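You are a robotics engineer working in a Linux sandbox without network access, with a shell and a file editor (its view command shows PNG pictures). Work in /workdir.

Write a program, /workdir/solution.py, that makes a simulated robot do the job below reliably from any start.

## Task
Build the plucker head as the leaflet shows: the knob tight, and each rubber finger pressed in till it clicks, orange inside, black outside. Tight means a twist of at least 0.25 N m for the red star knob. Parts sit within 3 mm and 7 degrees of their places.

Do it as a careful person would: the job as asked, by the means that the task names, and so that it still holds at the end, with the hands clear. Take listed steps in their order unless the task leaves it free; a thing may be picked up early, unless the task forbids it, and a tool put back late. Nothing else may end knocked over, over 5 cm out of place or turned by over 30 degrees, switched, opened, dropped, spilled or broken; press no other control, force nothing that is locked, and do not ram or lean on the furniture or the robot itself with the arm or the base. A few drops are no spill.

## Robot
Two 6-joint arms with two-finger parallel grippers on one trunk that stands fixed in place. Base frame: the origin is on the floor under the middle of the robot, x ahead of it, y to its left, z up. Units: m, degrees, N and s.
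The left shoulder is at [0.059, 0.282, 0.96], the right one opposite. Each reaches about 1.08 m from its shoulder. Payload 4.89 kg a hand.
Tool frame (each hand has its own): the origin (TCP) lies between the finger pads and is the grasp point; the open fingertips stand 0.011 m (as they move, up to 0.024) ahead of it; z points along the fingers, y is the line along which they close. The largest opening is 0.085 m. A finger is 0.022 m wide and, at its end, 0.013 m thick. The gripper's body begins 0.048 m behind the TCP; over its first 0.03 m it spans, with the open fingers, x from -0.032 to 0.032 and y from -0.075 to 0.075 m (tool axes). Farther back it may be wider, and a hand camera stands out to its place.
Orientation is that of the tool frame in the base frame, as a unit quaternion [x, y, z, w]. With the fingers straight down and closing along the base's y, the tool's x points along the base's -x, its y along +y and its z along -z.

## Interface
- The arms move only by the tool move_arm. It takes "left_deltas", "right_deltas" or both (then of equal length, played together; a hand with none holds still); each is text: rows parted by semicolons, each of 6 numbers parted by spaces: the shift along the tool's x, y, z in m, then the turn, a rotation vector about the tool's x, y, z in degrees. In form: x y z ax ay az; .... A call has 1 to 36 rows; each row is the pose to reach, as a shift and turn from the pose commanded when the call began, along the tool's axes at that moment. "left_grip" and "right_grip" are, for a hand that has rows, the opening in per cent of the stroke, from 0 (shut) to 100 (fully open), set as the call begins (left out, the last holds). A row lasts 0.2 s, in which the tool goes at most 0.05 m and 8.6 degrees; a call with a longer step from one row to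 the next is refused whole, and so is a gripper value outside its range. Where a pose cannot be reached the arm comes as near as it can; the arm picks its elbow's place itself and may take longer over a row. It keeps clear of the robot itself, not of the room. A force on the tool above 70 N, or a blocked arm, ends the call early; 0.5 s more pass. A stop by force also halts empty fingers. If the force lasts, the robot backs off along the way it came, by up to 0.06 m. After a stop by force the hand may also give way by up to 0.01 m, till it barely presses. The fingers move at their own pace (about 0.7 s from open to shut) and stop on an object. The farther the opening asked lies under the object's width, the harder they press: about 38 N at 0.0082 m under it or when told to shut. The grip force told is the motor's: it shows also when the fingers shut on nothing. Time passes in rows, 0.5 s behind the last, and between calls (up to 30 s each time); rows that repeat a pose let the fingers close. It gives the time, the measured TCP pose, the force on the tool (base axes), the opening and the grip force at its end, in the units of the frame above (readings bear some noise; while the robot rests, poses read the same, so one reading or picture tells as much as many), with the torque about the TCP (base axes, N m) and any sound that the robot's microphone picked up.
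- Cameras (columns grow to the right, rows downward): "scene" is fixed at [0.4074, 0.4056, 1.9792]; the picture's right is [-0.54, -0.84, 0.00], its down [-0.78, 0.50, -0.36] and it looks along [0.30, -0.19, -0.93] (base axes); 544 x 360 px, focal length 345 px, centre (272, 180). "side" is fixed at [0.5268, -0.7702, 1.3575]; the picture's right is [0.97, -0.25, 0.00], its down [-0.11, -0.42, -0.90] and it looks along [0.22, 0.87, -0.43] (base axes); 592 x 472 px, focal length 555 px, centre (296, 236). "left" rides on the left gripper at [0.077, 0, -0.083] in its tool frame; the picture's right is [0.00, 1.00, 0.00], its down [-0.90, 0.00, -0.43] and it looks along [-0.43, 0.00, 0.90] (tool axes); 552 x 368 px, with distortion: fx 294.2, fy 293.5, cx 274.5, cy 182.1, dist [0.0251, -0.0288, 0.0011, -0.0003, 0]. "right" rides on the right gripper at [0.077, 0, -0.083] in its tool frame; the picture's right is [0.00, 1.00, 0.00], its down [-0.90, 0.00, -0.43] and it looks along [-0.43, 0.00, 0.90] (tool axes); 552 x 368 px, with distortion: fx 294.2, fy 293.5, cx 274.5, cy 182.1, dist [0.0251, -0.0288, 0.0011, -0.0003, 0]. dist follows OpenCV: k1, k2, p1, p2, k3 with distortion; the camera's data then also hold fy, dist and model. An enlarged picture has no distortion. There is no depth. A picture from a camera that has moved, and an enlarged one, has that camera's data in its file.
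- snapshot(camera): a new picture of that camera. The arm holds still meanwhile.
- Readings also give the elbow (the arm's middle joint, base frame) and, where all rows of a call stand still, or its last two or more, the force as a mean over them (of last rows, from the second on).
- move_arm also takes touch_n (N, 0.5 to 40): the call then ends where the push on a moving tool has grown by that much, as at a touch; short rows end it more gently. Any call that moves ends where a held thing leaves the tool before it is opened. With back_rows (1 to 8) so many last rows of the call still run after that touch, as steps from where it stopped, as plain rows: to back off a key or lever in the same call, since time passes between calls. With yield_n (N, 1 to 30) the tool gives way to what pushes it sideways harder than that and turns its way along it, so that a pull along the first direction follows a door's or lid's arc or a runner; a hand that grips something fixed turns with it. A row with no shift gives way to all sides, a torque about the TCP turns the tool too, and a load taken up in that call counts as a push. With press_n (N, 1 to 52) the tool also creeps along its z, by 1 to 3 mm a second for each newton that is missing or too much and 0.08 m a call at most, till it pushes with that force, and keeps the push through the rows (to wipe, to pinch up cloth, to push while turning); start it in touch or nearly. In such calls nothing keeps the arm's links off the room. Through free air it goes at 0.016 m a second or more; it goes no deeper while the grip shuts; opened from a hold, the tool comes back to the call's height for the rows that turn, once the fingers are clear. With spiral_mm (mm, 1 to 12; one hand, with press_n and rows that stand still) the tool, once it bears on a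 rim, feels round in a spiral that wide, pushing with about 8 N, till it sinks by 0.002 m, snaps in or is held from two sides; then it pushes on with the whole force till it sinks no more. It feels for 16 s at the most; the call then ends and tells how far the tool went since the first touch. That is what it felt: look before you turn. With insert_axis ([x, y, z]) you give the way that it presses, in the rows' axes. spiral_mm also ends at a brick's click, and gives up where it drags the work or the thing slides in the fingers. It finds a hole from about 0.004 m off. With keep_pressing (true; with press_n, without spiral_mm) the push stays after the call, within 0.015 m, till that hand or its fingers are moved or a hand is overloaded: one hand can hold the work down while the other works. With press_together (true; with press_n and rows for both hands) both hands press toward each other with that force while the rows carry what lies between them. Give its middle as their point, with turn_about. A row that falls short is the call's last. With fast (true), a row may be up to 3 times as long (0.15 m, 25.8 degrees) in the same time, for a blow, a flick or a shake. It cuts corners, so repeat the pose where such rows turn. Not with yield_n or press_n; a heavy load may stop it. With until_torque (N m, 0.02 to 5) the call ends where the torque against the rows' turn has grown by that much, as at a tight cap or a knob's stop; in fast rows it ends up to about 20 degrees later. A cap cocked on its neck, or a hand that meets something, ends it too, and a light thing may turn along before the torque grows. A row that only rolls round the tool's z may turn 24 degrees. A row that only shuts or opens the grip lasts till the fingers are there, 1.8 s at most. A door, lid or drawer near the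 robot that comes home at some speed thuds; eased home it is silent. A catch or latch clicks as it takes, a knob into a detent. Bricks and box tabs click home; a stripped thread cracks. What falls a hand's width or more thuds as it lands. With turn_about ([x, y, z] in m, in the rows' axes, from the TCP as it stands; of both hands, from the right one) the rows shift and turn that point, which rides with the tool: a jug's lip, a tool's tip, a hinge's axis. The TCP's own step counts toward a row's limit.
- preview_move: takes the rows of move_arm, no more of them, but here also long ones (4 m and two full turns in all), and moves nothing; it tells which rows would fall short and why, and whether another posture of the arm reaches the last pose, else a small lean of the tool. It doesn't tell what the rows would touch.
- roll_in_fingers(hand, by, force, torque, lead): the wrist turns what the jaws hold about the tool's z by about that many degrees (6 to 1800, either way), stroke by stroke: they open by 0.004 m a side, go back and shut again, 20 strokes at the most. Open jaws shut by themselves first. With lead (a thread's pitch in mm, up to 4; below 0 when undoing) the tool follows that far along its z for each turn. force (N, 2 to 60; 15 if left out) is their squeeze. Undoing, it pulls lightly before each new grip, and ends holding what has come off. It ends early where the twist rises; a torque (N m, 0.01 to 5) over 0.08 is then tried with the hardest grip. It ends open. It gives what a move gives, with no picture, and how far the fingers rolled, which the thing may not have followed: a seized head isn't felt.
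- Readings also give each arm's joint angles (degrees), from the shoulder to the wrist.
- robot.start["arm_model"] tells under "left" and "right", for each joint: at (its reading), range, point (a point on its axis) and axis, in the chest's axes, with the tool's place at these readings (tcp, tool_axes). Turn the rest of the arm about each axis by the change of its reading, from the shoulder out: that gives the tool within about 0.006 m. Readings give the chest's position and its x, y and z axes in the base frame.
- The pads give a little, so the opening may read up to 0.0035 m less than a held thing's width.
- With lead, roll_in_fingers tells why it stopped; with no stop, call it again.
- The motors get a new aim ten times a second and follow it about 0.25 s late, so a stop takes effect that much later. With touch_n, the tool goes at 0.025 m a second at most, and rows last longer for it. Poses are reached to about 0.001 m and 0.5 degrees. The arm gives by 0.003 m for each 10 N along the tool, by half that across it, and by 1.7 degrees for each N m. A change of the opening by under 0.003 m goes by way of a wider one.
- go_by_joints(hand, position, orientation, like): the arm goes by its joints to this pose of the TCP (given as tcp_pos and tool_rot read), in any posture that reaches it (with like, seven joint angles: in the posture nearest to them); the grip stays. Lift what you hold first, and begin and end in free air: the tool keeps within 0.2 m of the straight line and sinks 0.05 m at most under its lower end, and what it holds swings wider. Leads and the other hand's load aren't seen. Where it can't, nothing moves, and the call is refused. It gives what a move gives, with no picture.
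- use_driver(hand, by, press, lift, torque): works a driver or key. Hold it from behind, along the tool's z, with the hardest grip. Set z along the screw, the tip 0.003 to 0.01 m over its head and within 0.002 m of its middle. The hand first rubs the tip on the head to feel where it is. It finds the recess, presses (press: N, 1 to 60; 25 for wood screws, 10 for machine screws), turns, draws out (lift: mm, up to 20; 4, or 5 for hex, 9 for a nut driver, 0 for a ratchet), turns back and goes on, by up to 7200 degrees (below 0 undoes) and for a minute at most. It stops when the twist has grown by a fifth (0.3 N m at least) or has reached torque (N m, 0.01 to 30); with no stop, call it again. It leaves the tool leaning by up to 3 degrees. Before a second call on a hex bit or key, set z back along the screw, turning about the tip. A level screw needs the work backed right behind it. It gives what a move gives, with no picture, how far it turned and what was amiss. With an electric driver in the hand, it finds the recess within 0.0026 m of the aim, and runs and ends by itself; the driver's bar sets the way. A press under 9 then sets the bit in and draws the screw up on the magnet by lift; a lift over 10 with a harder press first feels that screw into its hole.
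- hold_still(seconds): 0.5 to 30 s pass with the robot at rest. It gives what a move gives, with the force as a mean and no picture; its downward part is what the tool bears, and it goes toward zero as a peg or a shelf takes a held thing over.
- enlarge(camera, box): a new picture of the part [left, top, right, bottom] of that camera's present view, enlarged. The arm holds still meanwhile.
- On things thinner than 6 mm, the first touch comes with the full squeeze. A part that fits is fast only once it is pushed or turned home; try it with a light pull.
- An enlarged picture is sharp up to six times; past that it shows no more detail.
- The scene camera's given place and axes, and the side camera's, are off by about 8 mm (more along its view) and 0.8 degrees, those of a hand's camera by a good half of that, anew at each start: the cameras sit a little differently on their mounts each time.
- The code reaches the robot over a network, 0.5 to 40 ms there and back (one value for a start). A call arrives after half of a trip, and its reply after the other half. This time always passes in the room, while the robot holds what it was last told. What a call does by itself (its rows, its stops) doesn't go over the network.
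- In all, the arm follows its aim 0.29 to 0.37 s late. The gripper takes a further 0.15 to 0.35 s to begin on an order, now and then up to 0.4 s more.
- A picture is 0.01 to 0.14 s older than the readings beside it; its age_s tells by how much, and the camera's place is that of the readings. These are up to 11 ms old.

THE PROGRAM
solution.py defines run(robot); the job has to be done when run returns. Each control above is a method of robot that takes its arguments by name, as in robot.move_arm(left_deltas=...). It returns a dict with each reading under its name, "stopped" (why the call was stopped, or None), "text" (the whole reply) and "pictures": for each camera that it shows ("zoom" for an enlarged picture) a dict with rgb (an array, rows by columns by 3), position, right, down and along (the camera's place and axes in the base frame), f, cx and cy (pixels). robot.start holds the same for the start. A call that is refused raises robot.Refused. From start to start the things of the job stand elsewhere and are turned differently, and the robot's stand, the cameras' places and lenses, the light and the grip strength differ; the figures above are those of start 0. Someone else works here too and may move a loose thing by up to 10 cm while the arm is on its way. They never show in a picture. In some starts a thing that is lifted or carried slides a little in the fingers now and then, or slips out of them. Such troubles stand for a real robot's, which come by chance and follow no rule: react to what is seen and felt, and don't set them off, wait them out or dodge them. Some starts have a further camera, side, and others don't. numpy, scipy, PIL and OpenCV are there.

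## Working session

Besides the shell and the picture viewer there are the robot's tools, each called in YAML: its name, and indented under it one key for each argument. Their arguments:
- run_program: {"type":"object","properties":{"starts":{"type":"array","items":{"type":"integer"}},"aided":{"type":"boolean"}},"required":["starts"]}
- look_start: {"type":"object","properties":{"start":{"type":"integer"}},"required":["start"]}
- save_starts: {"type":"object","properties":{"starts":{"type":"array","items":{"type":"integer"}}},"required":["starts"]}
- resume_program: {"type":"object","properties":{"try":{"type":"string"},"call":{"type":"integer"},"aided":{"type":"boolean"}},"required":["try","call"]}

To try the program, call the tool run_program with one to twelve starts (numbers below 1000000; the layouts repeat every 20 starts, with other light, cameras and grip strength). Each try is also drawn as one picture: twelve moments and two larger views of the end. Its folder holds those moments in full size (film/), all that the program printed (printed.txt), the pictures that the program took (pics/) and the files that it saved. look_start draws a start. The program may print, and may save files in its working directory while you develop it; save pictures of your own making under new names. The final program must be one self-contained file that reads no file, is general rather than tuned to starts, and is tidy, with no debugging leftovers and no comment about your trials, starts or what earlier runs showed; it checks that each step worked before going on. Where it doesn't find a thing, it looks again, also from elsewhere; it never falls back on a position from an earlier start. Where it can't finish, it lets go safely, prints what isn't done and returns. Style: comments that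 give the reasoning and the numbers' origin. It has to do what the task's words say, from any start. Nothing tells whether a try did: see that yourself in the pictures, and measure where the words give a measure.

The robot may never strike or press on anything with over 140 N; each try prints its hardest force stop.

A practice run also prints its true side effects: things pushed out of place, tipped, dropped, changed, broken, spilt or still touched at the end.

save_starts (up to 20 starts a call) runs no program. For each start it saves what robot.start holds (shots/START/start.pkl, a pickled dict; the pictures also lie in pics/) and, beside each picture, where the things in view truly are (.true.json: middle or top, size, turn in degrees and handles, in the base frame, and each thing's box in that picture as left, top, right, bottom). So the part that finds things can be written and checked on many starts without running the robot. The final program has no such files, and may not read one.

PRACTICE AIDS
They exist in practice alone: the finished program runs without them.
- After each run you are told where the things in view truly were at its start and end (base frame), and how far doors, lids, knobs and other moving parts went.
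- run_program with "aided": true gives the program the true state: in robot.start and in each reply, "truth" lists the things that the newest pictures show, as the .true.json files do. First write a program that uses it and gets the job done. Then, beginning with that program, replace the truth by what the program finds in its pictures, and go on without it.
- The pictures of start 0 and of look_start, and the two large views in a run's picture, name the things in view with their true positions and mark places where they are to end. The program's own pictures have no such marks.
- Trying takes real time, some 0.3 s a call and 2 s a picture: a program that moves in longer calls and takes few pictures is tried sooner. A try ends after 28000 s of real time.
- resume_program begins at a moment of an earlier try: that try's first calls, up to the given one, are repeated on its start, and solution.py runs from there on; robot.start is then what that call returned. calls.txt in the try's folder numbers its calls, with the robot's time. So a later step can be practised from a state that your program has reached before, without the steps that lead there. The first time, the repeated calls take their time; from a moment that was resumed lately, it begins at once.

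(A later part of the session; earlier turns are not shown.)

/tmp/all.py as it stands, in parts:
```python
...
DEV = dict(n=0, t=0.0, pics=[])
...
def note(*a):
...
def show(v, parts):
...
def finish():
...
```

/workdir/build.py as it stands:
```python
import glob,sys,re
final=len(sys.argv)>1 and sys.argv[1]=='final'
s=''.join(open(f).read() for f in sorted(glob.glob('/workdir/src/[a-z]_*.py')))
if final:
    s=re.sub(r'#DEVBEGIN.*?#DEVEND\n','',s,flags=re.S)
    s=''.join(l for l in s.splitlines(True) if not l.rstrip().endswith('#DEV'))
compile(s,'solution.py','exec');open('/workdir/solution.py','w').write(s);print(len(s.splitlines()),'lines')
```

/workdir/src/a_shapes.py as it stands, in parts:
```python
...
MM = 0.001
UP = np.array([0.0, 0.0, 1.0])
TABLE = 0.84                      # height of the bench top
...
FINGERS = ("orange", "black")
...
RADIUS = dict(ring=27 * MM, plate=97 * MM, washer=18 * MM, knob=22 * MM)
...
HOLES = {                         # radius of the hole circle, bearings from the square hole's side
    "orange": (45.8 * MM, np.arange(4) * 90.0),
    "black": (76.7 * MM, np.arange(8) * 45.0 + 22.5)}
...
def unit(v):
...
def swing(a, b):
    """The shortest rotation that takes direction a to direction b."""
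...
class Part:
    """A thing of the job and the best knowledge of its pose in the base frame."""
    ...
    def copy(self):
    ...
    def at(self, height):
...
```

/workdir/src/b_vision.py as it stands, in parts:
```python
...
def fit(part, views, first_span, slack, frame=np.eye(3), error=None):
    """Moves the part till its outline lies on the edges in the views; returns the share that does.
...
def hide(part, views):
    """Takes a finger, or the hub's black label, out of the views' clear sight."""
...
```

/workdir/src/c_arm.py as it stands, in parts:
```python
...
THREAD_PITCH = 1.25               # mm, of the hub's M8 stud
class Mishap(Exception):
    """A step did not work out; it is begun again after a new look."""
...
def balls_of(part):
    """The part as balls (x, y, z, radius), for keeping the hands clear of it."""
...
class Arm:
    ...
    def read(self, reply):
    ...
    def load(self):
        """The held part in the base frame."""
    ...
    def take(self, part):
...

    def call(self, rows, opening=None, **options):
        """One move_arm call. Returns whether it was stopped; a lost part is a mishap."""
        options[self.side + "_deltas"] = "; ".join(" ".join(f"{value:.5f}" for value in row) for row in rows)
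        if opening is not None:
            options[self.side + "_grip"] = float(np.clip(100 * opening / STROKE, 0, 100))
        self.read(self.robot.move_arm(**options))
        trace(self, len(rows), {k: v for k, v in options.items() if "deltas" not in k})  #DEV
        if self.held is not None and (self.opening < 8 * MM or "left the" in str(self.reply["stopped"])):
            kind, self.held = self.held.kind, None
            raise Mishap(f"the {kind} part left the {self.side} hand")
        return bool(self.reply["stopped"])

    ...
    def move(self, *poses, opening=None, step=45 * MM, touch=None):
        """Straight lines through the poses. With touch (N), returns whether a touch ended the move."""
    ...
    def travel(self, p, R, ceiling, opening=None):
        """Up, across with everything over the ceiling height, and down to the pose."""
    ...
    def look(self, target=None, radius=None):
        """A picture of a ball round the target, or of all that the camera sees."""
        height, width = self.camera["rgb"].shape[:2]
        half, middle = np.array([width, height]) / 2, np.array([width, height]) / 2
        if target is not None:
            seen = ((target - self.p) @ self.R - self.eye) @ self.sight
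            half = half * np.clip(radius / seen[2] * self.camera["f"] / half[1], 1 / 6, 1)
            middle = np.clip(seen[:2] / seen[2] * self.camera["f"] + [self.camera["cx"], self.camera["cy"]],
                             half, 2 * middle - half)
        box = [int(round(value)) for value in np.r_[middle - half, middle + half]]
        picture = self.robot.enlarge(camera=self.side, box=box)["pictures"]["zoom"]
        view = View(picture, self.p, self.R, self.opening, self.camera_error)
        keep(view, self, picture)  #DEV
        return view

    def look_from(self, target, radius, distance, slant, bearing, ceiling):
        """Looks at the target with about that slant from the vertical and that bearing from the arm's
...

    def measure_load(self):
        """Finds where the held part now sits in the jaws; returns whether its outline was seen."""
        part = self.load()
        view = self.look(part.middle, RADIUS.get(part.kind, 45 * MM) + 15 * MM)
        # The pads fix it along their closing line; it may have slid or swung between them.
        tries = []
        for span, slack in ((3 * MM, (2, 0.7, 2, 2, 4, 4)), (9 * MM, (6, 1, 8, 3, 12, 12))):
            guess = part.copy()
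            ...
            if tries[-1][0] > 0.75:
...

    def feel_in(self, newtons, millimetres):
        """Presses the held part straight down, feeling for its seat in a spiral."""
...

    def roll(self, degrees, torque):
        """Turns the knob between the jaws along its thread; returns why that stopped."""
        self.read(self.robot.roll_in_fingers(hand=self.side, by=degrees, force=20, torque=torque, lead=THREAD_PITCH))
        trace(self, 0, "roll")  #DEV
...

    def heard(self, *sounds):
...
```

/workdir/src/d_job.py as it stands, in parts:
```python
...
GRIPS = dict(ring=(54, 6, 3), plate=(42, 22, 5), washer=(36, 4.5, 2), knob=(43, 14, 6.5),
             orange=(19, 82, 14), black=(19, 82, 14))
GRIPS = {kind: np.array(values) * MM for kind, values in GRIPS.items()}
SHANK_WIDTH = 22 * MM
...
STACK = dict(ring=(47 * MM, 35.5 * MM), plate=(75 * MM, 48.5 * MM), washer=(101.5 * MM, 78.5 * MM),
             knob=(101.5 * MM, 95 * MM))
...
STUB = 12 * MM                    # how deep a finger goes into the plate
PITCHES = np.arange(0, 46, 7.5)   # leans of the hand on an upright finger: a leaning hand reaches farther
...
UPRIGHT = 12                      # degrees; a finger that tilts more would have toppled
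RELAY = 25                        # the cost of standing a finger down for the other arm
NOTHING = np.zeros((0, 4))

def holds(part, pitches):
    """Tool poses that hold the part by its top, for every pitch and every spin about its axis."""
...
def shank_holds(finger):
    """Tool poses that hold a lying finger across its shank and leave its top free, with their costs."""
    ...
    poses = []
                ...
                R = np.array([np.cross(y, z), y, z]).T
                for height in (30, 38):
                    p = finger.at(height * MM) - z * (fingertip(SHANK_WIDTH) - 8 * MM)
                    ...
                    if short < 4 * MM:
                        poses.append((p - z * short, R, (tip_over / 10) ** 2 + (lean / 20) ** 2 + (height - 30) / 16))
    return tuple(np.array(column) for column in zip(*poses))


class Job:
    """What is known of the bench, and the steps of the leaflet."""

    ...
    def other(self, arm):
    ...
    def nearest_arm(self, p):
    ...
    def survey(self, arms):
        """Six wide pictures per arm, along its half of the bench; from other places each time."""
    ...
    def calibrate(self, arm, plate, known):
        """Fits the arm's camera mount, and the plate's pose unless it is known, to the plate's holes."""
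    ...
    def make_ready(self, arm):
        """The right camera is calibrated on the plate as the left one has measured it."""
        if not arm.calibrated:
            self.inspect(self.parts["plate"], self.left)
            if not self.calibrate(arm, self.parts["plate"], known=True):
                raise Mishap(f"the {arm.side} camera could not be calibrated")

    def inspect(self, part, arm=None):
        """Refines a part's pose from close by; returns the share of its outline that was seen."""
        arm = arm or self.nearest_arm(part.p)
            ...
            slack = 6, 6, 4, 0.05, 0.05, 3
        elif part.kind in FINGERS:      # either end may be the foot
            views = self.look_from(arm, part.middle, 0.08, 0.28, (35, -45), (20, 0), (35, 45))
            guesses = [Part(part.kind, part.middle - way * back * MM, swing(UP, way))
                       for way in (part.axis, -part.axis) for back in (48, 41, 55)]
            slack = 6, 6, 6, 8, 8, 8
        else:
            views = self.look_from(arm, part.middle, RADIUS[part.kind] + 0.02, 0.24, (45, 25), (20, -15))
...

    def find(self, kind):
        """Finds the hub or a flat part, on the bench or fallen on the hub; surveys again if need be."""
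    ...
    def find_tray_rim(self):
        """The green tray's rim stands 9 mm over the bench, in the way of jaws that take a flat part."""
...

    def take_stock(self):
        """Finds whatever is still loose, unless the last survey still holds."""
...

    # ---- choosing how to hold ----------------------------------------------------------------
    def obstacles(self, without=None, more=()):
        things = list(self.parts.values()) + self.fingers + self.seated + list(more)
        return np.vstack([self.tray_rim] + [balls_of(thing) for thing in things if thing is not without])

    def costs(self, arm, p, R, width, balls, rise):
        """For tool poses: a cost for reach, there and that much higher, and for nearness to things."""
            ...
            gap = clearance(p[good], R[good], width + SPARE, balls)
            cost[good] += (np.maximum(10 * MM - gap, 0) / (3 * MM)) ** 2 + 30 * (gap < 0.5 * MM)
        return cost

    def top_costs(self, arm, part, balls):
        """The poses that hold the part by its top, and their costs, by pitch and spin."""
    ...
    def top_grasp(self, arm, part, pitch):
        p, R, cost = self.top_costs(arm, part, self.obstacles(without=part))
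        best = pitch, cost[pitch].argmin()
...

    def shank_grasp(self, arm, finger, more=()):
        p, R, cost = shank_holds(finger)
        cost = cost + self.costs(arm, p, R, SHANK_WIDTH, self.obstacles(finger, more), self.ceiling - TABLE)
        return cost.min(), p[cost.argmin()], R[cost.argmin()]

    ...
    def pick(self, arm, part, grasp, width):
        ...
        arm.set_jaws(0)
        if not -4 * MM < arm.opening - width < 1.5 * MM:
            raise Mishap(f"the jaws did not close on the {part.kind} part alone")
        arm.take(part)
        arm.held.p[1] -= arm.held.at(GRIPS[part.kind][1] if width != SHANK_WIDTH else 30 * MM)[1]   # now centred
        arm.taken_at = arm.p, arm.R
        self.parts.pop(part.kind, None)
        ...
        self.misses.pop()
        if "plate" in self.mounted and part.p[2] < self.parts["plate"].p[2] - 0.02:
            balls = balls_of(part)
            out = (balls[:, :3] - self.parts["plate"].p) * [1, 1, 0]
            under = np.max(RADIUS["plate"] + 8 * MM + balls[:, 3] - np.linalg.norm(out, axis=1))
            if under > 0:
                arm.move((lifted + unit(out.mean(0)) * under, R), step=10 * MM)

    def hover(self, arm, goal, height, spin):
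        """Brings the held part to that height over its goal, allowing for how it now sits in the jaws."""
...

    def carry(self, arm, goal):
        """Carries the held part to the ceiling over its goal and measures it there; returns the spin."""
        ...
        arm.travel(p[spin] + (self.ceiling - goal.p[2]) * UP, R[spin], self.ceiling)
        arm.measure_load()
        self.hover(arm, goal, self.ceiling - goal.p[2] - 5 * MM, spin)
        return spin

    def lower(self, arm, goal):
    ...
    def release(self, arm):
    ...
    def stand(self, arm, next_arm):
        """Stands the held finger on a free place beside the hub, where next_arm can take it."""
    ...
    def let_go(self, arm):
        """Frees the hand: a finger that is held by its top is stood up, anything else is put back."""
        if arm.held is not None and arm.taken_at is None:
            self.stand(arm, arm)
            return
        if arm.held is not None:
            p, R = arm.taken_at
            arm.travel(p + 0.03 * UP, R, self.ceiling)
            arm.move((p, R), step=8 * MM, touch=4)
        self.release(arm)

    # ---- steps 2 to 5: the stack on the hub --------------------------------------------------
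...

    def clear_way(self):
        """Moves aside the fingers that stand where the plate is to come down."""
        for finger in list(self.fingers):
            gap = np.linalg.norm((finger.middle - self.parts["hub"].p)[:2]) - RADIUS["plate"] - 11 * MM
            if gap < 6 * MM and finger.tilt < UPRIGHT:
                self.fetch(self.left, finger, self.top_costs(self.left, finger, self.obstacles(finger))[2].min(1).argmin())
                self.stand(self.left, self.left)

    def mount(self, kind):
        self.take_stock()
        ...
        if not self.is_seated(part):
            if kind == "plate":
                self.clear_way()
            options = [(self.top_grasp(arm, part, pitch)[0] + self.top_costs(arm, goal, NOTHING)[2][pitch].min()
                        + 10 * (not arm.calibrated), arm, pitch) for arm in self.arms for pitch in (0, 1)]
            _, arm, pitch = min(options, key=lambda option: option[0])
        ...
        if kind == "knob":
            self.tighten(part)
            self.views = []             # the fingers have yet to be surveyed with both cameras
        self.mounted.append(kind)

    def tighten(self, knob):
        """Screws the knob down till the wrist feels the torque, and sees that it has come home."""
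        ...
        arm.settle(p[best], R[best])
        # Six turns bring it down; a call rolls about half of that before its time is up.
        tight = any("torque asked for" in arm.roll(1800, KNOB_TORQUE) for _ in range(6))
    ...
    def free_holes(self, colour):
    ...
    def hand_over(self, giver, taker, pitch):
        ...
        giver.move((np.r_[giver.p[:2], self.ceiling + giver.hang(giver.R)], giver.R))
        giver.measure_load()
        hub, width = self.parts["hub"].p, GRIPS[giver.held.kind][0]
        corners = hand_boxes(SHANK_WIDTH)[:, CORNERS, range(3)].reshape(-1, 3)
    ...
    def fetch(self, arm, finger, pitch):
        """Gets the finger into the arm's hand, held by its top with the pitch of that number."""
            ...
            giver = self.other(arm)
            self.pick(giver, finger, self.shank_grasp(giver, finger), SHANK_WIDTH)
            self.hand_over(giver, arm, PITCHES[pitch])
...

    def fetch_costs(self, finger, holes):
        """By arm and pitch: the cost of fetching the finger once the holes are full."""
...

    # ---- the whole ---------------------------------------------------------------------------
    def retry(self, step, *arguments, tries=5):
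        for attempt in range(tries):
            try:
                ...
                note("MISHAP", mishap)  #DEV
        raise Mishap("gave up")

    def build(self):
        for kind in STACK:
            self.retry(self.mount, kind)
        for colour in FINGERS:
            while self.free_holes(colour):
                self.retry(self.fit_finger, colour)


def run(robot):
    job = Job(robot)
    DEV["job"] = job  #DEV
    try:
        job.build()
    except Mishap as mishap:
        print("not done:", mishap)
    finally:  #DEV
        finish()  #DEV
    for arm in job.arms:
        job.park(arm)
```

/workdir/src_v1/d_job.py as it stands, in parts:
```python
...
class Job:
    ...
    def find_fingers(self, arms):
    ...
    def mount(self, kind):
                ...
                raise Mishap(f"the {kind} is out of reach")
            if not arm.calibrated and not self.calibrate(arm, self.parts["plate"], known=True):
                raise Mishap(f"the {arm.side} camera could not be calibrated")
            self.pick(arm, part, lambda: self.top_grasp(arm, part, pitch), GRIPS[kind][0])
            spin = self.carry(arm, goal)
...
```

```bash
cd /workdir && cp -r src src_v2 && python3 - <<'E'
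import re
def sub(path, old, new, count=1):
    s=open(path).read()
    assert s.count(old)>=1, old
    assert count!=1 or s.count(old)==1, ('many', old)
    open(path,'w').write(s.replace(old,new))
C='src/c_arm.py';D='src/d_job.py'

sub(C,'''    def call(self, rows, opening=None, **options):
''','''    def order(self, control, **arguments):
        """Uses one of the robot's controls; a refusal is a mishap."""
        try:
            return getattr(self.robot, control)(**arguments)
        except self.robot.Refused as refusal:
            raise Mishap(f"{control} was refused: {refusal}") from refusal

    def call(self, rows, opening=None, **options):
''')
sub(C,'self.read(self.robot.move_arm(**options))','self.read(self.order("move_arm", **options))')
sub(C,'self.robot.enlarge(camera=self.side, box=box)','self.order("enlarge", camera=self.side, box=box)')
sub(C,'self.read(self.robot.roll_in_fingers(hand=self.side, by=degrees, force=20, torque=torque, lead=THREAD_PITCH))',
 'self.read(self.order("roll_in_fingers", hand=self.side, by=degrees, force=20, torque=torque, lead=THREAD_PITCH))')
s=open(C).read()
a=s.index('    def measure_load(self):');b=s.index('    def feel_in(')
s=s[:a]+'''    def measure_load(self, fingers=()):
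        """Finds where the held part now sits in the jaws, with those other fingers in the background."""
        part = self.load()
        view = self.look(part.middle, RADIUS.get(part.kind, 45 * MM) + 15 * MM)
        for finger in fingers:
            if finger.kind == part.kind:        # no edge shows against its own colour
                hide(finger, [view])
        # The pads fix it along their closing line. It may have slid or swung between them, but that
        # is believed only if it explains the picture clearly better.
        best = 0.4
        for span, slack in ((3 * MM, (2, 0.7, 2, 1.5, 4, 4)), (9 * MM, (6, 1, 8, 2, 12, 12))):
            guess = part.copy()
            share = fit(guess, [view], span, slack, frame=self.R)
            note("in hand", part.kind, round(share, 2), share > best + 0.05, (guess.p - part.p) @ self.R * 1e3, np.degrees(Rotation.from_matrix(guess.R @ part.R.T).as_rotvec() @ self.R))  #DEV
            if share > best + 0.05:
                best = share
                self.take(guess)
            if best > 0.85:
                break
        show(view, [self.load()])  #DEV

'''+s[b:]
s=s.replace('''    def roll(self, degrees, torque):''','''    def resists_pull(self):
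        """Whether the held part is fast: 3 mm up strains the arm by up to 10 N."""
        raised = self.p + 3 * MM * UP + self.force[2] * 0.3 * MM * UP, self.R
        self.move(raised, raised)
        return -self.force[2] > 4

    def roll(self, degrees, torque):''')
open(C,'w').write(s)

# ---- job
sub(D,'for height in (30, 38):','for height in (34, 41):                  # the pads keep off the collar')
sub(D,'(height - 30) / 16))','(height - 34) / 14))')
sub(D,'''RELAY = 25  ''','''CONTACT = 30                      # the cost of a pose in which the hand may brush against something
RELAY = 25  ''')
sub(D,'''        if not arm.calibrated:
            self.inspect(self.parts["plate"], self.left)
            if not self.calibrate(arm, self.parts["plate"], known=True):
                raise Mishap(f"the {arm.side} camera could not be calibrated")
''','''        if not arm.calibrated and not self.calibrate(arm, self.parts["plate"], known=True):
            raise Mishap(f"the {arm.side} camera could not be calibrated")
''')
sub(D,'''        elif part.kind in FINGERS:      # either end may be the foot
            views = self.look_from(arm, part.middle, 0.08, 0.28, (35, -45), (20, 0), (35, 45))
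            guesses = [Part(part.kind, part.middle - way * back * MM, swing(UP, way))
                       for way in (part.axis, -part.axis) for back in (48, 41, 55)]
            slack = 6, 6, 6, 8, 8, 8
''','')
sub(D,'"""Refines a part\'s pose from close by; returns the share of its outline that was seen."""','"""Refines the pose of the hub or a flat part from close by; returns the share of its outline seen."""')
s=open(D).read()
a=s.index('    def take_stock(self):');b=s.index('    # ---- choosing how to hold')
s=s[:a]+'''    def find_loose_fingers(self):
        """Lists the fingers of the last survey. Shadows and the leaflet's drawings pass for one now
        and then, but with less of their outline; so those, and any that lie, get a closer look."""
        known = [self.parts["hub"]] + self.seated
        found = find_fingers(self.views, known)
        note("fingers", *["\\n      %s %.2f" % (f, f.share) for f in found])  #DEV
        if "knob" not in self.mounted:          # so far they are only things to keep clear of
            self.fingers = [finger for finger in found if finger.share > 0.6]
            return
        self.fingers = [finger for finger in found if finger.share > 0.7 and finger.tilt < UPRIGHT]
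        for guess in [finger for finger in found if finger not in self.fingers]:
            listed = [finger for finger in self.fingers + self.seated if finger.kind == guess.kind]
            if len(listed) < len(HOLES[guess.kind][1]) \\
                    and all(np.linalg.norm(finger.middle - guess.middle) > 0.015 for finger in listed):
                views = self.look_from(self.nearest_arm(guess.p), guess.middle, 0.11, 0.32,
                                       (35, -45), (15, 0), (50, 0), (35, 45))
                more = find_fingers(views, known + self.fingers)
                note("closer", guess, *["\\n      %s %.2f" % (f, f.share) for f in more])  #DEV
                [show(view, more) for view in views]  #DEV
                self.fingers += [finger for finger in more if finger.share > 0.6]
        [show(view, self.fingers) for view in self.views]  #DEV

    def take_stock(self):
        """Finds whatever is still loose, unless the last survey still holds."""
        if self.views:
            return
        self.survey([arm for arm in self.arms if arm.calibrated or arm is self.left])
        for kind in ("plate", "hub", "ring", "washer", "knob"):
            if kind not in self.mounted:
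                self.parts[kind] = self.find(kind)
        self.mounted = self.mounted or ["hub"]          # the leaflet's step 1: it is bolted down already
        self.find_tray_rim()
        self.find_loose_fingers()

'''+s[b:]
open(D,'w').write(s)
sub(D,'''    def obstacles(self, without=None, more=()):
        things = list(self.parts.values()) + self.fingers + self.seated + list(more)
        return np.vstack([self.tray_rim] + [balls_of(thing) for thing in things if thing is not without])
''','''    def obstacles(self, without=(), more=()):
        things = list(self.parts.values()) + self.fingers + self.seated + list(more)
        if "plate" in self.mounted:     # the hand comes from above, so it cannot get under the plate
            things += [Part("plate", self.parts["plate"].p - depth * UP) for depth in (15 * MM, 30 * MM)]
        return np.vstack([self.tray_rim] + [balls_of(thing) for thing in things if thing not in without])
''')
sub(D,'+ 30 * (gap < 0.5 * MM)','+ CONTACT * (gap < 1.5 * MM)')
sub(D,'self.obstacles(without=part))','self.obstacles([part]))')
sub(D,'''    def shank_grasp(self, arm, finger, more=()):
        p, R, cost = shank_holds(finger)
        cost = cost + self.costs(arm, p, R, SHANK_WIDTH, self.obstacles(finger, more), self.ceiling - TABLE)
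''','''    def shank_grasp(self, arm, finger, balls):
        p, R, cost = shank_holds(finger)
        cost = cost + self.costs(arm, p, R, SHANK_WIDTH, balls, self.ceiling - TABLE)
''')
sub(D,'''        if not -4 * MM < arm.opening - width < 1.5 * MM:
''','''        # The pads give by up to 3.5 mm; on a finger they may have caught its wider collar.
        if not -4 * MM < arm.opening - width < (5.5 if part.kind in FINGERS else 1.5) * MM:
''')
sub(D,'''        arm.held.p[1] -= arm.held.at(GRIPS[part.kind][1] if width != SHANK_WIDTH else 30 * MM)[1]   # now centred
''','''        arm.held.p[1] -= arm.held.at(-arm.held.p @ arm.held.axis)[1]        # the jaws have centred it
''')
sub(D,'''        arm.measure_load()
        self.hover(arm, goal, self.ceiling - goal.p[2] - 5 * MM, spin)
        return spin
''','''        arm.measure_load(self.fingers + self.seated)
        self.hover(arm, goal, self.ceiling - goal.p[2] - 5 * MM, spin)
        return spin
''')
sub(D,'''        giver.measure_load()
        hub''','''        giver.measure_load(self.fingers + self.seated)
        hub''')
sub(D,'''        giver.measure_load()
        spin''','''        giver.measure_load(self.fingers + self.seated)
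        spin''')
sub(D,'''                self.fetch(self.left, finger, self.top_costs(self.left, finger, self.obstacles(finger))[2].min(1).argmin())
                self.stand(self.left, self.left)
''','''                self.set_aside(finger)
''')
sub(D,'''            self.tighten(part)
''','''            self.tighten(part)
            self.inspect(self.parts["plate"], self.left)        # its holes' final places
''')
sub(D,'self.shank_grasp(giver, finger), SHANK_WIDTH)','self.shank_grasp(giver, finger, self.obstacles([finger])), SHANK_WIDTH)')
s=open(D).read()
a=s.index('    def fetch_costs(');b=s.index('    # ---- the whole')
s=s[:a]+'''    def fetch_costs(self, finger, balls):
        """By arm and pitch: the cost of fetching the finger from among the balls."""
        if finger.tilt < UPRIGHT:
            return np.array([self.top_costs(arm, finger, balls)[2].min(1) for arm in self.arms])
        return np.array([self.shank_grasp(self.other(arm), finger, balls)[0] + (PITCHES / 20) ** 2
                         for arm in self.arms])

    def set_aside(self, finger):
        """Stands the finger on a free place."""
        cost = self.fetch_costs(finger, self.obstacles([finger])) + [[0], [10 * (not self.right.calibrated)]]
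        side, pitch = np.unravel_index(cost.argmin(), cost.shape)
        arm = self.arms[side]
        self.make_ready(arm if finger.tilt < UPRIGHT else self.right)
        note("ASIDE", finger, arm.side, PITCHES[pitch], cost.min())  #DEV
        self.fetch(arm, finger, pitch)
        self.stand(arm, arm)

    def make_room(self, part, cost_among):
        """Sets aside a finger that leaves the hand no room at the part; returns whether there was one."""
        def cost_without(*fingers):
            return cost_among(self.obstacles([part, *fingers]))

        gaps = {finger: np.linalg.norm(finger.middle - part.middle) for finger in self.fingers if finger is not part}
        near = [finger for finger in gaps if gaps[finger] < 0.15]
        if not near or not cost_without() > cost_without(*near) + CONTACT / 2:
            return False
        self.set_aside(min(near, key=lambda finger: cost_without(finger) + 20 * gaps[finger]))
        return True

    def choose(self, colour):
        """The next finger of that colour, its hole, the arm that inserts it, that hand's pitch, and the
        other hand's pitch if that has to bring the finger within reach first.

        Fingers are shared out over the holes at the least total cost, rated as if all other holes
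        were full. The pair that would then be hardest goes first, while there is still room; a
        finger that is hemmed in by loose ones waits till they are gone."""
        holes = self.free_holes(colour)
        fingers = [finger for finger in self.fingers if finger.kind == colour]
        placing = np.array([[self.top_costs(arm, hole, self.obstacles([hole], holes))[2].min(1) for arm in self.arms]
                            for hole in holes])

        def totals(direct):             # by finger, hole, arm and pitch
            relayed = direct[:, ::-1].min(2, keepdims=True) + RELAY
            return np.minimum(np.minimum(direct, relayed)[:, None] + placing, 500)

        alone = totals(np.array([self.fetch_costs(finger, self.obstacles(self.fingers, holes)) for finger in fingers]))
        direct = np.array([self.fetch_costs(finger, self.obstacles([finger], holes)) for finger in fingers])
        now = totals(direct)
        urgency = np.where(now.min((2, 3)) < 500, 3 * alone.min((2, 3)) - 2 * now.min((2, 3)), -np.inf)
        pairs = list(zip(*optimize.linear_sum_assignment(alone.min((2, 3)))))
        note("pairs", [(int(f), int(h), round(float(alone[f, h].min()), 1), round(float(now[f, h].min()), 1)) for f, h in pairs])  #DEV
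        f, h = max(pairs, key=urgency.__getitem__)
        arm, pitch = np.unravel_index(now[f, h].argmin(), now[f, h].shape)
        first_pitch = direct[f, 1 - arm].argmin() if direct[f, 1 - arm].min() + RELAY < direct[f, arm, pitch] else None
        return fingers[f], holes[h], self.arms[arm], pitch, first_pitch

    def insert(self, arm, hole):
        """Presses the held finger in till it clicks; each new try feels wider and presses harder."""
        for newtons, radius in ((20, 3), (26, 5), (32, 7)):
            self.hover(arm, hole, STUB + 6 * MM, self.carry(arm, hole))
            arm.feel_in(newtons, radius)
            note("fed", arm.load(), (arm.load().p - hole.p) * 1e3, arm.heard("snap", "click"))  #DEV
            if arm.heard("snap", "click") or arm.resists_pull():
                self.seated.append(hole)
                self.release(arm)
                return
        raise Mishap(f"the {hole.kind} finger does not click in")

    def fit_finger(self, colour):
        self.make_ready(self.right)
        self.take_stock()
        if not any(finger.kind == colour for finger in self.fingers):
            raise Mishap(f"no {colour} finger is to be seen")
        for _ in range(4):
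            finger, hole, arm, pitch, first_pitch = self.choose(colour)
            if not self.make_room(finger, lambda balls: self.fetch_costs(finger, balls).min()):
                break
        note("CHOICE", finger, "->", hole, arm.side, PITCHES[pitch], first_pitch)  #DEV
        if first_pitch is not None:
            self.fetch(self.other(arm), finger, first_pitch)
            finger = self.stand(self.other(arm), arm)
        self.fetch(arm, finger, pitch)
        self.insert(arm, hole)

'''+s[b:]
open(D,'w').write(s)
E
python3 build.py; grep -n "self.obstacles(" src/d_job.py; python3 dev/t7.py | cut -c1-260; ls shots/17/pics; python3 -c "
import json;d=json.load(open('/workdir/shots/17/pics/000_scene.true.json'));print(d['things'][-1]);print(d.keys())"
```

```text
1404 lines
243:        p, R, cost = self.top_costs(arm, part, self.obstacles([part]))
263:        balls = np.vstack([NOTHING, *map(balls_of, self.fingers)]) if goal.kind in STACK else self.obstacles()
341:        hub, balls = self.parts["hub"].p, self.obstacles()
498:            self.pick(giver, finger, self.shank_grasp(giver, finger, self.obstacles([finger])), SHANK_WIDTH)
511:        cost = self.fetch_costs(finger, self.obstacles([finger])) + [[0], [10 * (not self.right.calibrated)]]
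522:            return cost_among(self.obstacles([part, *fingers]))
540:        placing = np.array([[self.top_costs(arm, hole, self.obstacles([hole], holes))[2].min(1) for arm in self.arms]
547:        alone = totals(np.array([self.fetch_costs(finger, self.obstacles(self.fingers, holes)) for finger in fingers]))
548:        direct = np.array([self.fetch_costs(finger, self.obstacles([finger], holes)) for finger in fingers])
 0 hub [0.814 0.19 ] 112 r(0.73,0.67,z0,t0 dh488 df621) p(0.88,0.47,z4,t0 dh293 df423) w(0.72,0.56,z4,t0 dh377 df507) k(0.74,0.39,z4,t0 dh217 df345)  11 y -0.345 0.052 x 0.675 0.876 {'orange rubber finger', 'black rubber finger', 'red star knob'}
 1 hub [0.73  0.073] -93 r(0.69,0.46,z4,t0 dh389 df507) p(0.83,0.38,z4,t0 dh319 df393) w(0.63,0.37,z0,t0 dh312 df447) k(0.65,0.23,z-4,t14 dh171 df306)  11 y -0.386 -0.017 x 0.632 0.858 
 2 hub [0.806 0.169] 86 r(0.74,0.59,z0,t0 dh430 df531) p(0.82,0.42,z4,t0 dh249 df368) w(0.67,0.42,z4,t0 dh287 df351) k(0.64,0.20,z0,t0 dh171 df126)  11 y -0.384 0.071 x 0.638 0.91 
 3 hub [ 0.74  -0.028] -89 r(0.82,0.47,z0,t0 dh507 df613) p(0.83,0.28,z4,t0 dh317 df415) w(0.69,0.09,z0,t0 dh133 df242) k(0.67,0.23,z4,t0 dh268 df377)  11 y -0.53 -0.139 x 0.623 0.859 
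 4 hub [0.757 0.173] 97 r(0.69,0.56,z4,t0 dh393 df502) p(0.83,0.47,z4,t0 dh311 df424) w(0.63,0.40,z0,t0 dh260 df338) k(0.67,0.48,z3,t4 dh322 df422)  11 y -0.329 0.061 x 0.629 0.905 
 5 hub [0.779 0.113] -174 r(0.70,0.63,z0,t0 dh523 df402) p(0.88,0.42,z4,t0 dh329 df186) w(0.68,0.27,z0,t0 dh188 df147) k(0.91,0.22,z0,t0 dh166 df80)  11 y -0.382 0.248 x 0.674 0.96 
 6 hub [0.731 0.08 ] 91 r(0.69,0.41,z4,t0 dh333 df419) p(0.83,0.33,z4,t0 dh265 df302) w(0.67,0.51,z0,t0 dh434 df518) k(0.69,0.24,z4,t0 dh169 df273)  11 y -0.439 0.024 x 0.631 0.85 
 7 hub [0.79 0.1 ] 166 r(0.69,0.46,z4,t0 dh374 df364) p(0.83,0.38,z4,t0 dh278 df342) w(0.64,0.53,z0,t0 dh453 df426) k(0.69,0.29,z4,t0 dh219 df201)  11 y -0.437 0.101 x 0.623 0.905 
 8 hub [0.795 0.002] 0 r(0.69,0.41,z4,t0 dh422 df386) p(0.83,0.33,z4,t0 dh325 df354) w(0.63,0.29,z0,t0 dh336 df265) k(0.66,0.13,z0,t0 dh185 df104)  11 y -0.478 0.027 x 0.639 0.856 
 9 hub [0.798 0.119] 10 r(0.69,0.46,z4,t0 dh359 df404) p(0.83,0.38,z4,t0 dh258 df359) w(0.63,0.41,z0,t0 dh339 df358) k(0.63,0.31,z-3,t14 dh252 df256)  11 y -0.439 0.056 x 0.628 0.824 
10 hub [ 0.704 -0.01 ] -78 r(0.78,0.46,z0,t0 dh479 df409) p(0.83,0.28,z4,t0 dh312 df215) w(0.62,0.21,z0,t0 dh236 df272) k(0.69,0.19,z4,t0 dh204 df207)  11 y -0.464 0.061 x 0.624 0.934 
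11 hub [0.838 0.138] 82 r(0.74,0.51,z4,t0 dh385 df488) p(0.88,0.42,z4,t0 dh290 df422) w(0.90,0.62,z0,t0 dh488 df618) k(0.68,0.35,z-3,t14 dh264 df327)  11 y -0.395 0.024 x 0.678 0.96 
12 hub [0.758 0.092] -103 r(0.69,0.46,z4,t0 dh370 df396) p(0.83,0.37,z4,t0 dh289 df371) w(0.70,0.55,z0,t0 dh465 df493) k(0.67,0.31,z3,t4 dh235 df249)  11 y -0.448 0.065 x 0.621 0.91 
13 hub [0.819 0.093] 81 r(0.72,0.49,z4,t0 dh407 df402) p(0.87,0.40,z4,t0 dh310 df357) w(0.72,0.40,z4,t0 dh327 df316) k(0.68,0.20,z0,t0 dh178 df111)  11 y -0.389 0.089 x 0.672 0.945 
14 hub [0.816 0.154] -77 r(0.66,0.24,z0,t0 dh182 df144) p(0.83,0.42,z4,t0 dh271 df363) w(0.68,0.42,z4,t0 dh301 df328) k(0.69,0.34,z4,t0 dh229 df246)  11 y -0.333 0.097 x 0.627 0.91 
15 hub [0.784 0.104] -118 r(0.74,0.46,z4,t0 dh359 df521) p(0.88,0.38,z4,t0 dh288 df424) w(0.68,0.39,z0,t0 dh301 df453) k(0.74,0.29,z4,t0 dh195 df355)  11 y -0.426 -0.049 x 0.674 0.897 
16 hub [0.84  0.114] -104 r(0.79,0.46,z4,t0 dh350 df495) p(0.93,0.38,z4,t0 dh277 df401) w(0.80,0.58,z0,t0 dh466 df612) k(0.73,0.28,z-4,t14 dh194 df309)  11 y -0.406 -0.026 x 0.725 0.944 
17 hub [0.905 0.212] 110 r(0.79,0.56,z4,t0 dh365 df515) p(0.93,0.47,z4,t0 dh260 df409) w(0.86,0.68,z0,t0 dh472 df624) k(0.77,0.41,z3,t4 dh242 df370)  11 y -0.294 0.061 x 0.725 0.922 
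18 hub [0.747 0.07 ] -90 r(0.69,0.46,z4,t0 dh395 df340) p(0.83,0.38,z4,t0 dh317 df322) w(0.63,0.36,z0,t0 dh317 df238) k(0.73,0.20,z0,t0 dh129 df123)  11 y -0.398 0.125 x 0.629 0.873 
19 hub [0.747 0.02 ] -90 r(0.70,0.52,z0,t0 dh503 df531) p(0.83,0.33,z4,t0 dh317 df313) w(0.65,0.34,z5,t0 dh336 df376) k(0.63,0.19,z-3,t13 dh209 df228)  11 y -0.476 0.013 x 0.624 0.857 
000_left.json
000_left.png
000_left.true.json
000_right.json
000_right.png
000_right.true.json
000_scene.json
000_scene.png
000_scene.true.json
000_side.json
000_side.png
000_side.true.json
{'name': 'orange rubber finger', 'centre': [0.725, -0.199, 0.888], 'size': [0.027, 0.027, 0.097], 'yaw': -146.0, 'tilt': 0, 'foot_top_z': [0.84, 0.937], 'box': [353, 287, 367, 296]}
dict_keys(['time_s', 'things'])
```

```bash
cd /workdir && python3 - <<'E'
def sub(path, old, new, count=1):
    s=open(path).read()
    assert s.count(old)==1, (s.count(old),old)
    open(path,'w').write(s.replace(old,new))
C='src/c_arm.py';D='src/d_job.py'
s=open(D).read()
a=s.index('    def clear_way(self):');b=s.index('    def mount(self')
s=s[:a]+'''    def clear_way(self):
        """Sets aside the fingers that the plate would come down on or cover."""
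        for finger in list(self.fingers):
            if self.overlap(finger, self.parts["hub"].p, 2 * MM) > 0:
                self.set_aside(finger)

'''+s[b:]
a=s.index('        if "plate" in self.mounted and part.p[2] <');b=s.index('    def hover(')
s=s[:a]+'''        if "plate" in self.mounted and part.p[2] < self.parts["plate"].p[2] - 0.02:
            middle = self.parts["plate"].p
            under = overlap(part, middle)
            if under > 0:
                arm.move((lifted + unit((part.middle - middle) * [1, 1, 0]) * under, R), step=10 * MM)

'''+s[b:]
s=s.replace('self.overlap(finger, self.parts["hub"].p, 2 * MM) > 0','overlap(finger, self.parts["hub"].p) > 2 * MM')
s=s.replace('''class Job:
''','''def overlap(part, middle):
    """Seen from above: how far the part reaches into the plate at that place, with 8 mm to spare."""
    balls = balls_of(part)
    return np.max(RADIUS["plate"] + 8 * MM + balls[:, 3] - np.linalg.norm((balls[:, :3] - middle)[:, :2], axis=1))


class Job:
''')
a=s.index('    def build(self):')
s=s[:a]+'''    def build(self):
        for kind in STACK:
            self.retry(self.mount, kind)
        for colour in FINGERS:
            while self.free_holes(colour):
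                self.retry(self.fit_finger, colour)

    def left_to_do(self):
        steps = [kind for kind in STACK if kind not in self.mounted]
        for colour in FINGERS:
            count = len(HOLES[colour][1]) - sum(finger.kind == colour for finger in self.seated)
            steps += [f"{count} {colour} finger(s)"] * (count > 0)
        return steps

    def withdraw(self):
        """Ends with both hands empty and away from the bench."""
        for arm in sorted(self.arms, key=lambda arm: arm.held is None):
            for step in (self.let_go, self.park):
                try:
                    step(arm)
                except Mishap as mishap:
                    print(mishap)


def run(robot):
    job = Job(robot)
    DEV["job"] = job  #DEV
    try:
        job.build()
        print("The plucker head is built.")
    except Mishap as mishap:
        print(f"{mishap}. Not done: {', '.join(job.left_to_do())}")
    finally:  #DEV
        finish()  #DEV
    job.withdraw()
'''
open(D,'w').write(s)
sub(D,'''            if kind == "plate":
                self.clear_way()
''','''            if kind == "plate":
                self.clear_way()
            self.make_room(part, lambda balls: self.top_costs(self.nearest_arm(part.p), part, balls)[2].min())
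''')
sub(D,'''    def retry(self, step, *arguments, tries=5):
        for attempt in range(tries):''','''    def retry(self, step, *arguments):
        """Does the step. After a mishap the hands are freed, and it begins anew with a fresh survey."""
        for attempt in range(TRIES):''')
sub(D,'''        raise Mishap("gave up")''','''        raise Mishap(f"Giving up after {TRIES} tries")''')
sub(D,'''NOTHING = np.zeros((0, 4))''','''TRIES = 7                         # per step
NOTHING = np.zeros((0, 4))''')
sub(D,'''        # Six turns bring it down; a call rolls about half of that before its time is up.''','''        # Six turns bring it down; a call's 20 strokes make about three.''')
sub(D,'''        if arm.held is not None and arm.taken_at is None:
            self.stand(arm, arm)
            return
        if arm.held is not None:
            p, R = arm.taken_at
            arm.travel(p + 0.03 * UP, R, self.ceiling)
            arm.move((p, R), step=8 * MM, touch=4)
        self.release(arm)
''','''        if arm.held is not None and arm.taken_at is None:
            self.stand(arm, arm)
            return
        if arm.held is not None:
            p, R = arm.taken_at
            arm.travel(p + 0.03 * UP, R, self.ceiling)
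            arm.move((p, R), step=8 * MM, touch=4)
        self.release(arm)
''')
E
python3 build.py; grep -h -A3 "it sank and bears" runs/017_start47/log.txt | head -3; grep -h "roll" runs/017_start47/log.txt | head; sed -n 1,5p runs/017_start47/calls.txt; grep -n "press_n" runs/017_start47/calls.txt | head -5 | cut -c1-200
```

```text
1427 lines
 267.4    . l n=3 {'press_n': 10, 'spiral_mm': 3, 'insert_axis': [0.001, 0.0079, 1.0]} p=[790.1  99.8 963.4] F=[-2.3  0.4  6.8] T=[-0.02, 0.01, -0.04] o=41.7 stopped in row 3 (left hand): it sank and bears again, or is held from two sides; the commanded pose is now the measured one ['the left tool went since the first touch: [-0.0002, 0.0, 0.0]', 'stopped in row 3 (left hand): it sank and bears again, or is held from two sides; the commanded pose is now the measured one']
 267.4 fed knob [790.4  99.2 934.3] tilt 0.9 yaw 15.1 [-0.8  -0.47 -0.82]
 268.6    . l n=1 {'left_grip': 63.17647058823529} p=[790.1  99.8 963.5] F=[ 0.1 -0.3 -0.3] T=[0.0, 0.0, 0.02] o=53.6  
 344.8    . l n=0 roll p=[790.5  99.5 961.6] F=[-0.2  0.1  0. ] T=[-0.01, 0.0, -0.01] o=61.7  ['fingers rolled: 1050.0', 'strokes: 7']
 411.8    . l n=0 roll p=[790.  100.3 960.2] F=[ 0.6 -0.4  0. ] T=[-0.02, 0.0, 0.03] o=61.7  ['fingers rolled: 900.0', 'strokes: 6']
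 449.6    . l n=0 roll p=[790.4  99.1 960.3] F=[ 0.2 -0.1  0.1] T=[-0.02, 0.0, 0.04] o=61.7 the twist at the wrist rose to the torque asked for ['fingers rolled: 228.0', 'strokes: 4', 'stopped: the twist at the wrist rose to the torque asked for']
1 2.5 s move_arm
2 4.8 s move_arm
3 4.8 s enlarge
4 6.7 s move_arm
5 6.8 s enlarge
```

```bash
cd /workdir && sed -i "s/# Six turns bring it down; a call's 20 strokes make about three./# Six turns bring it down; one call makes about three./" src/d_job.py && python3 build.py && python3 -m pyflakes solution.py 2>/dev/null | head
```

```text
1427 lines
```

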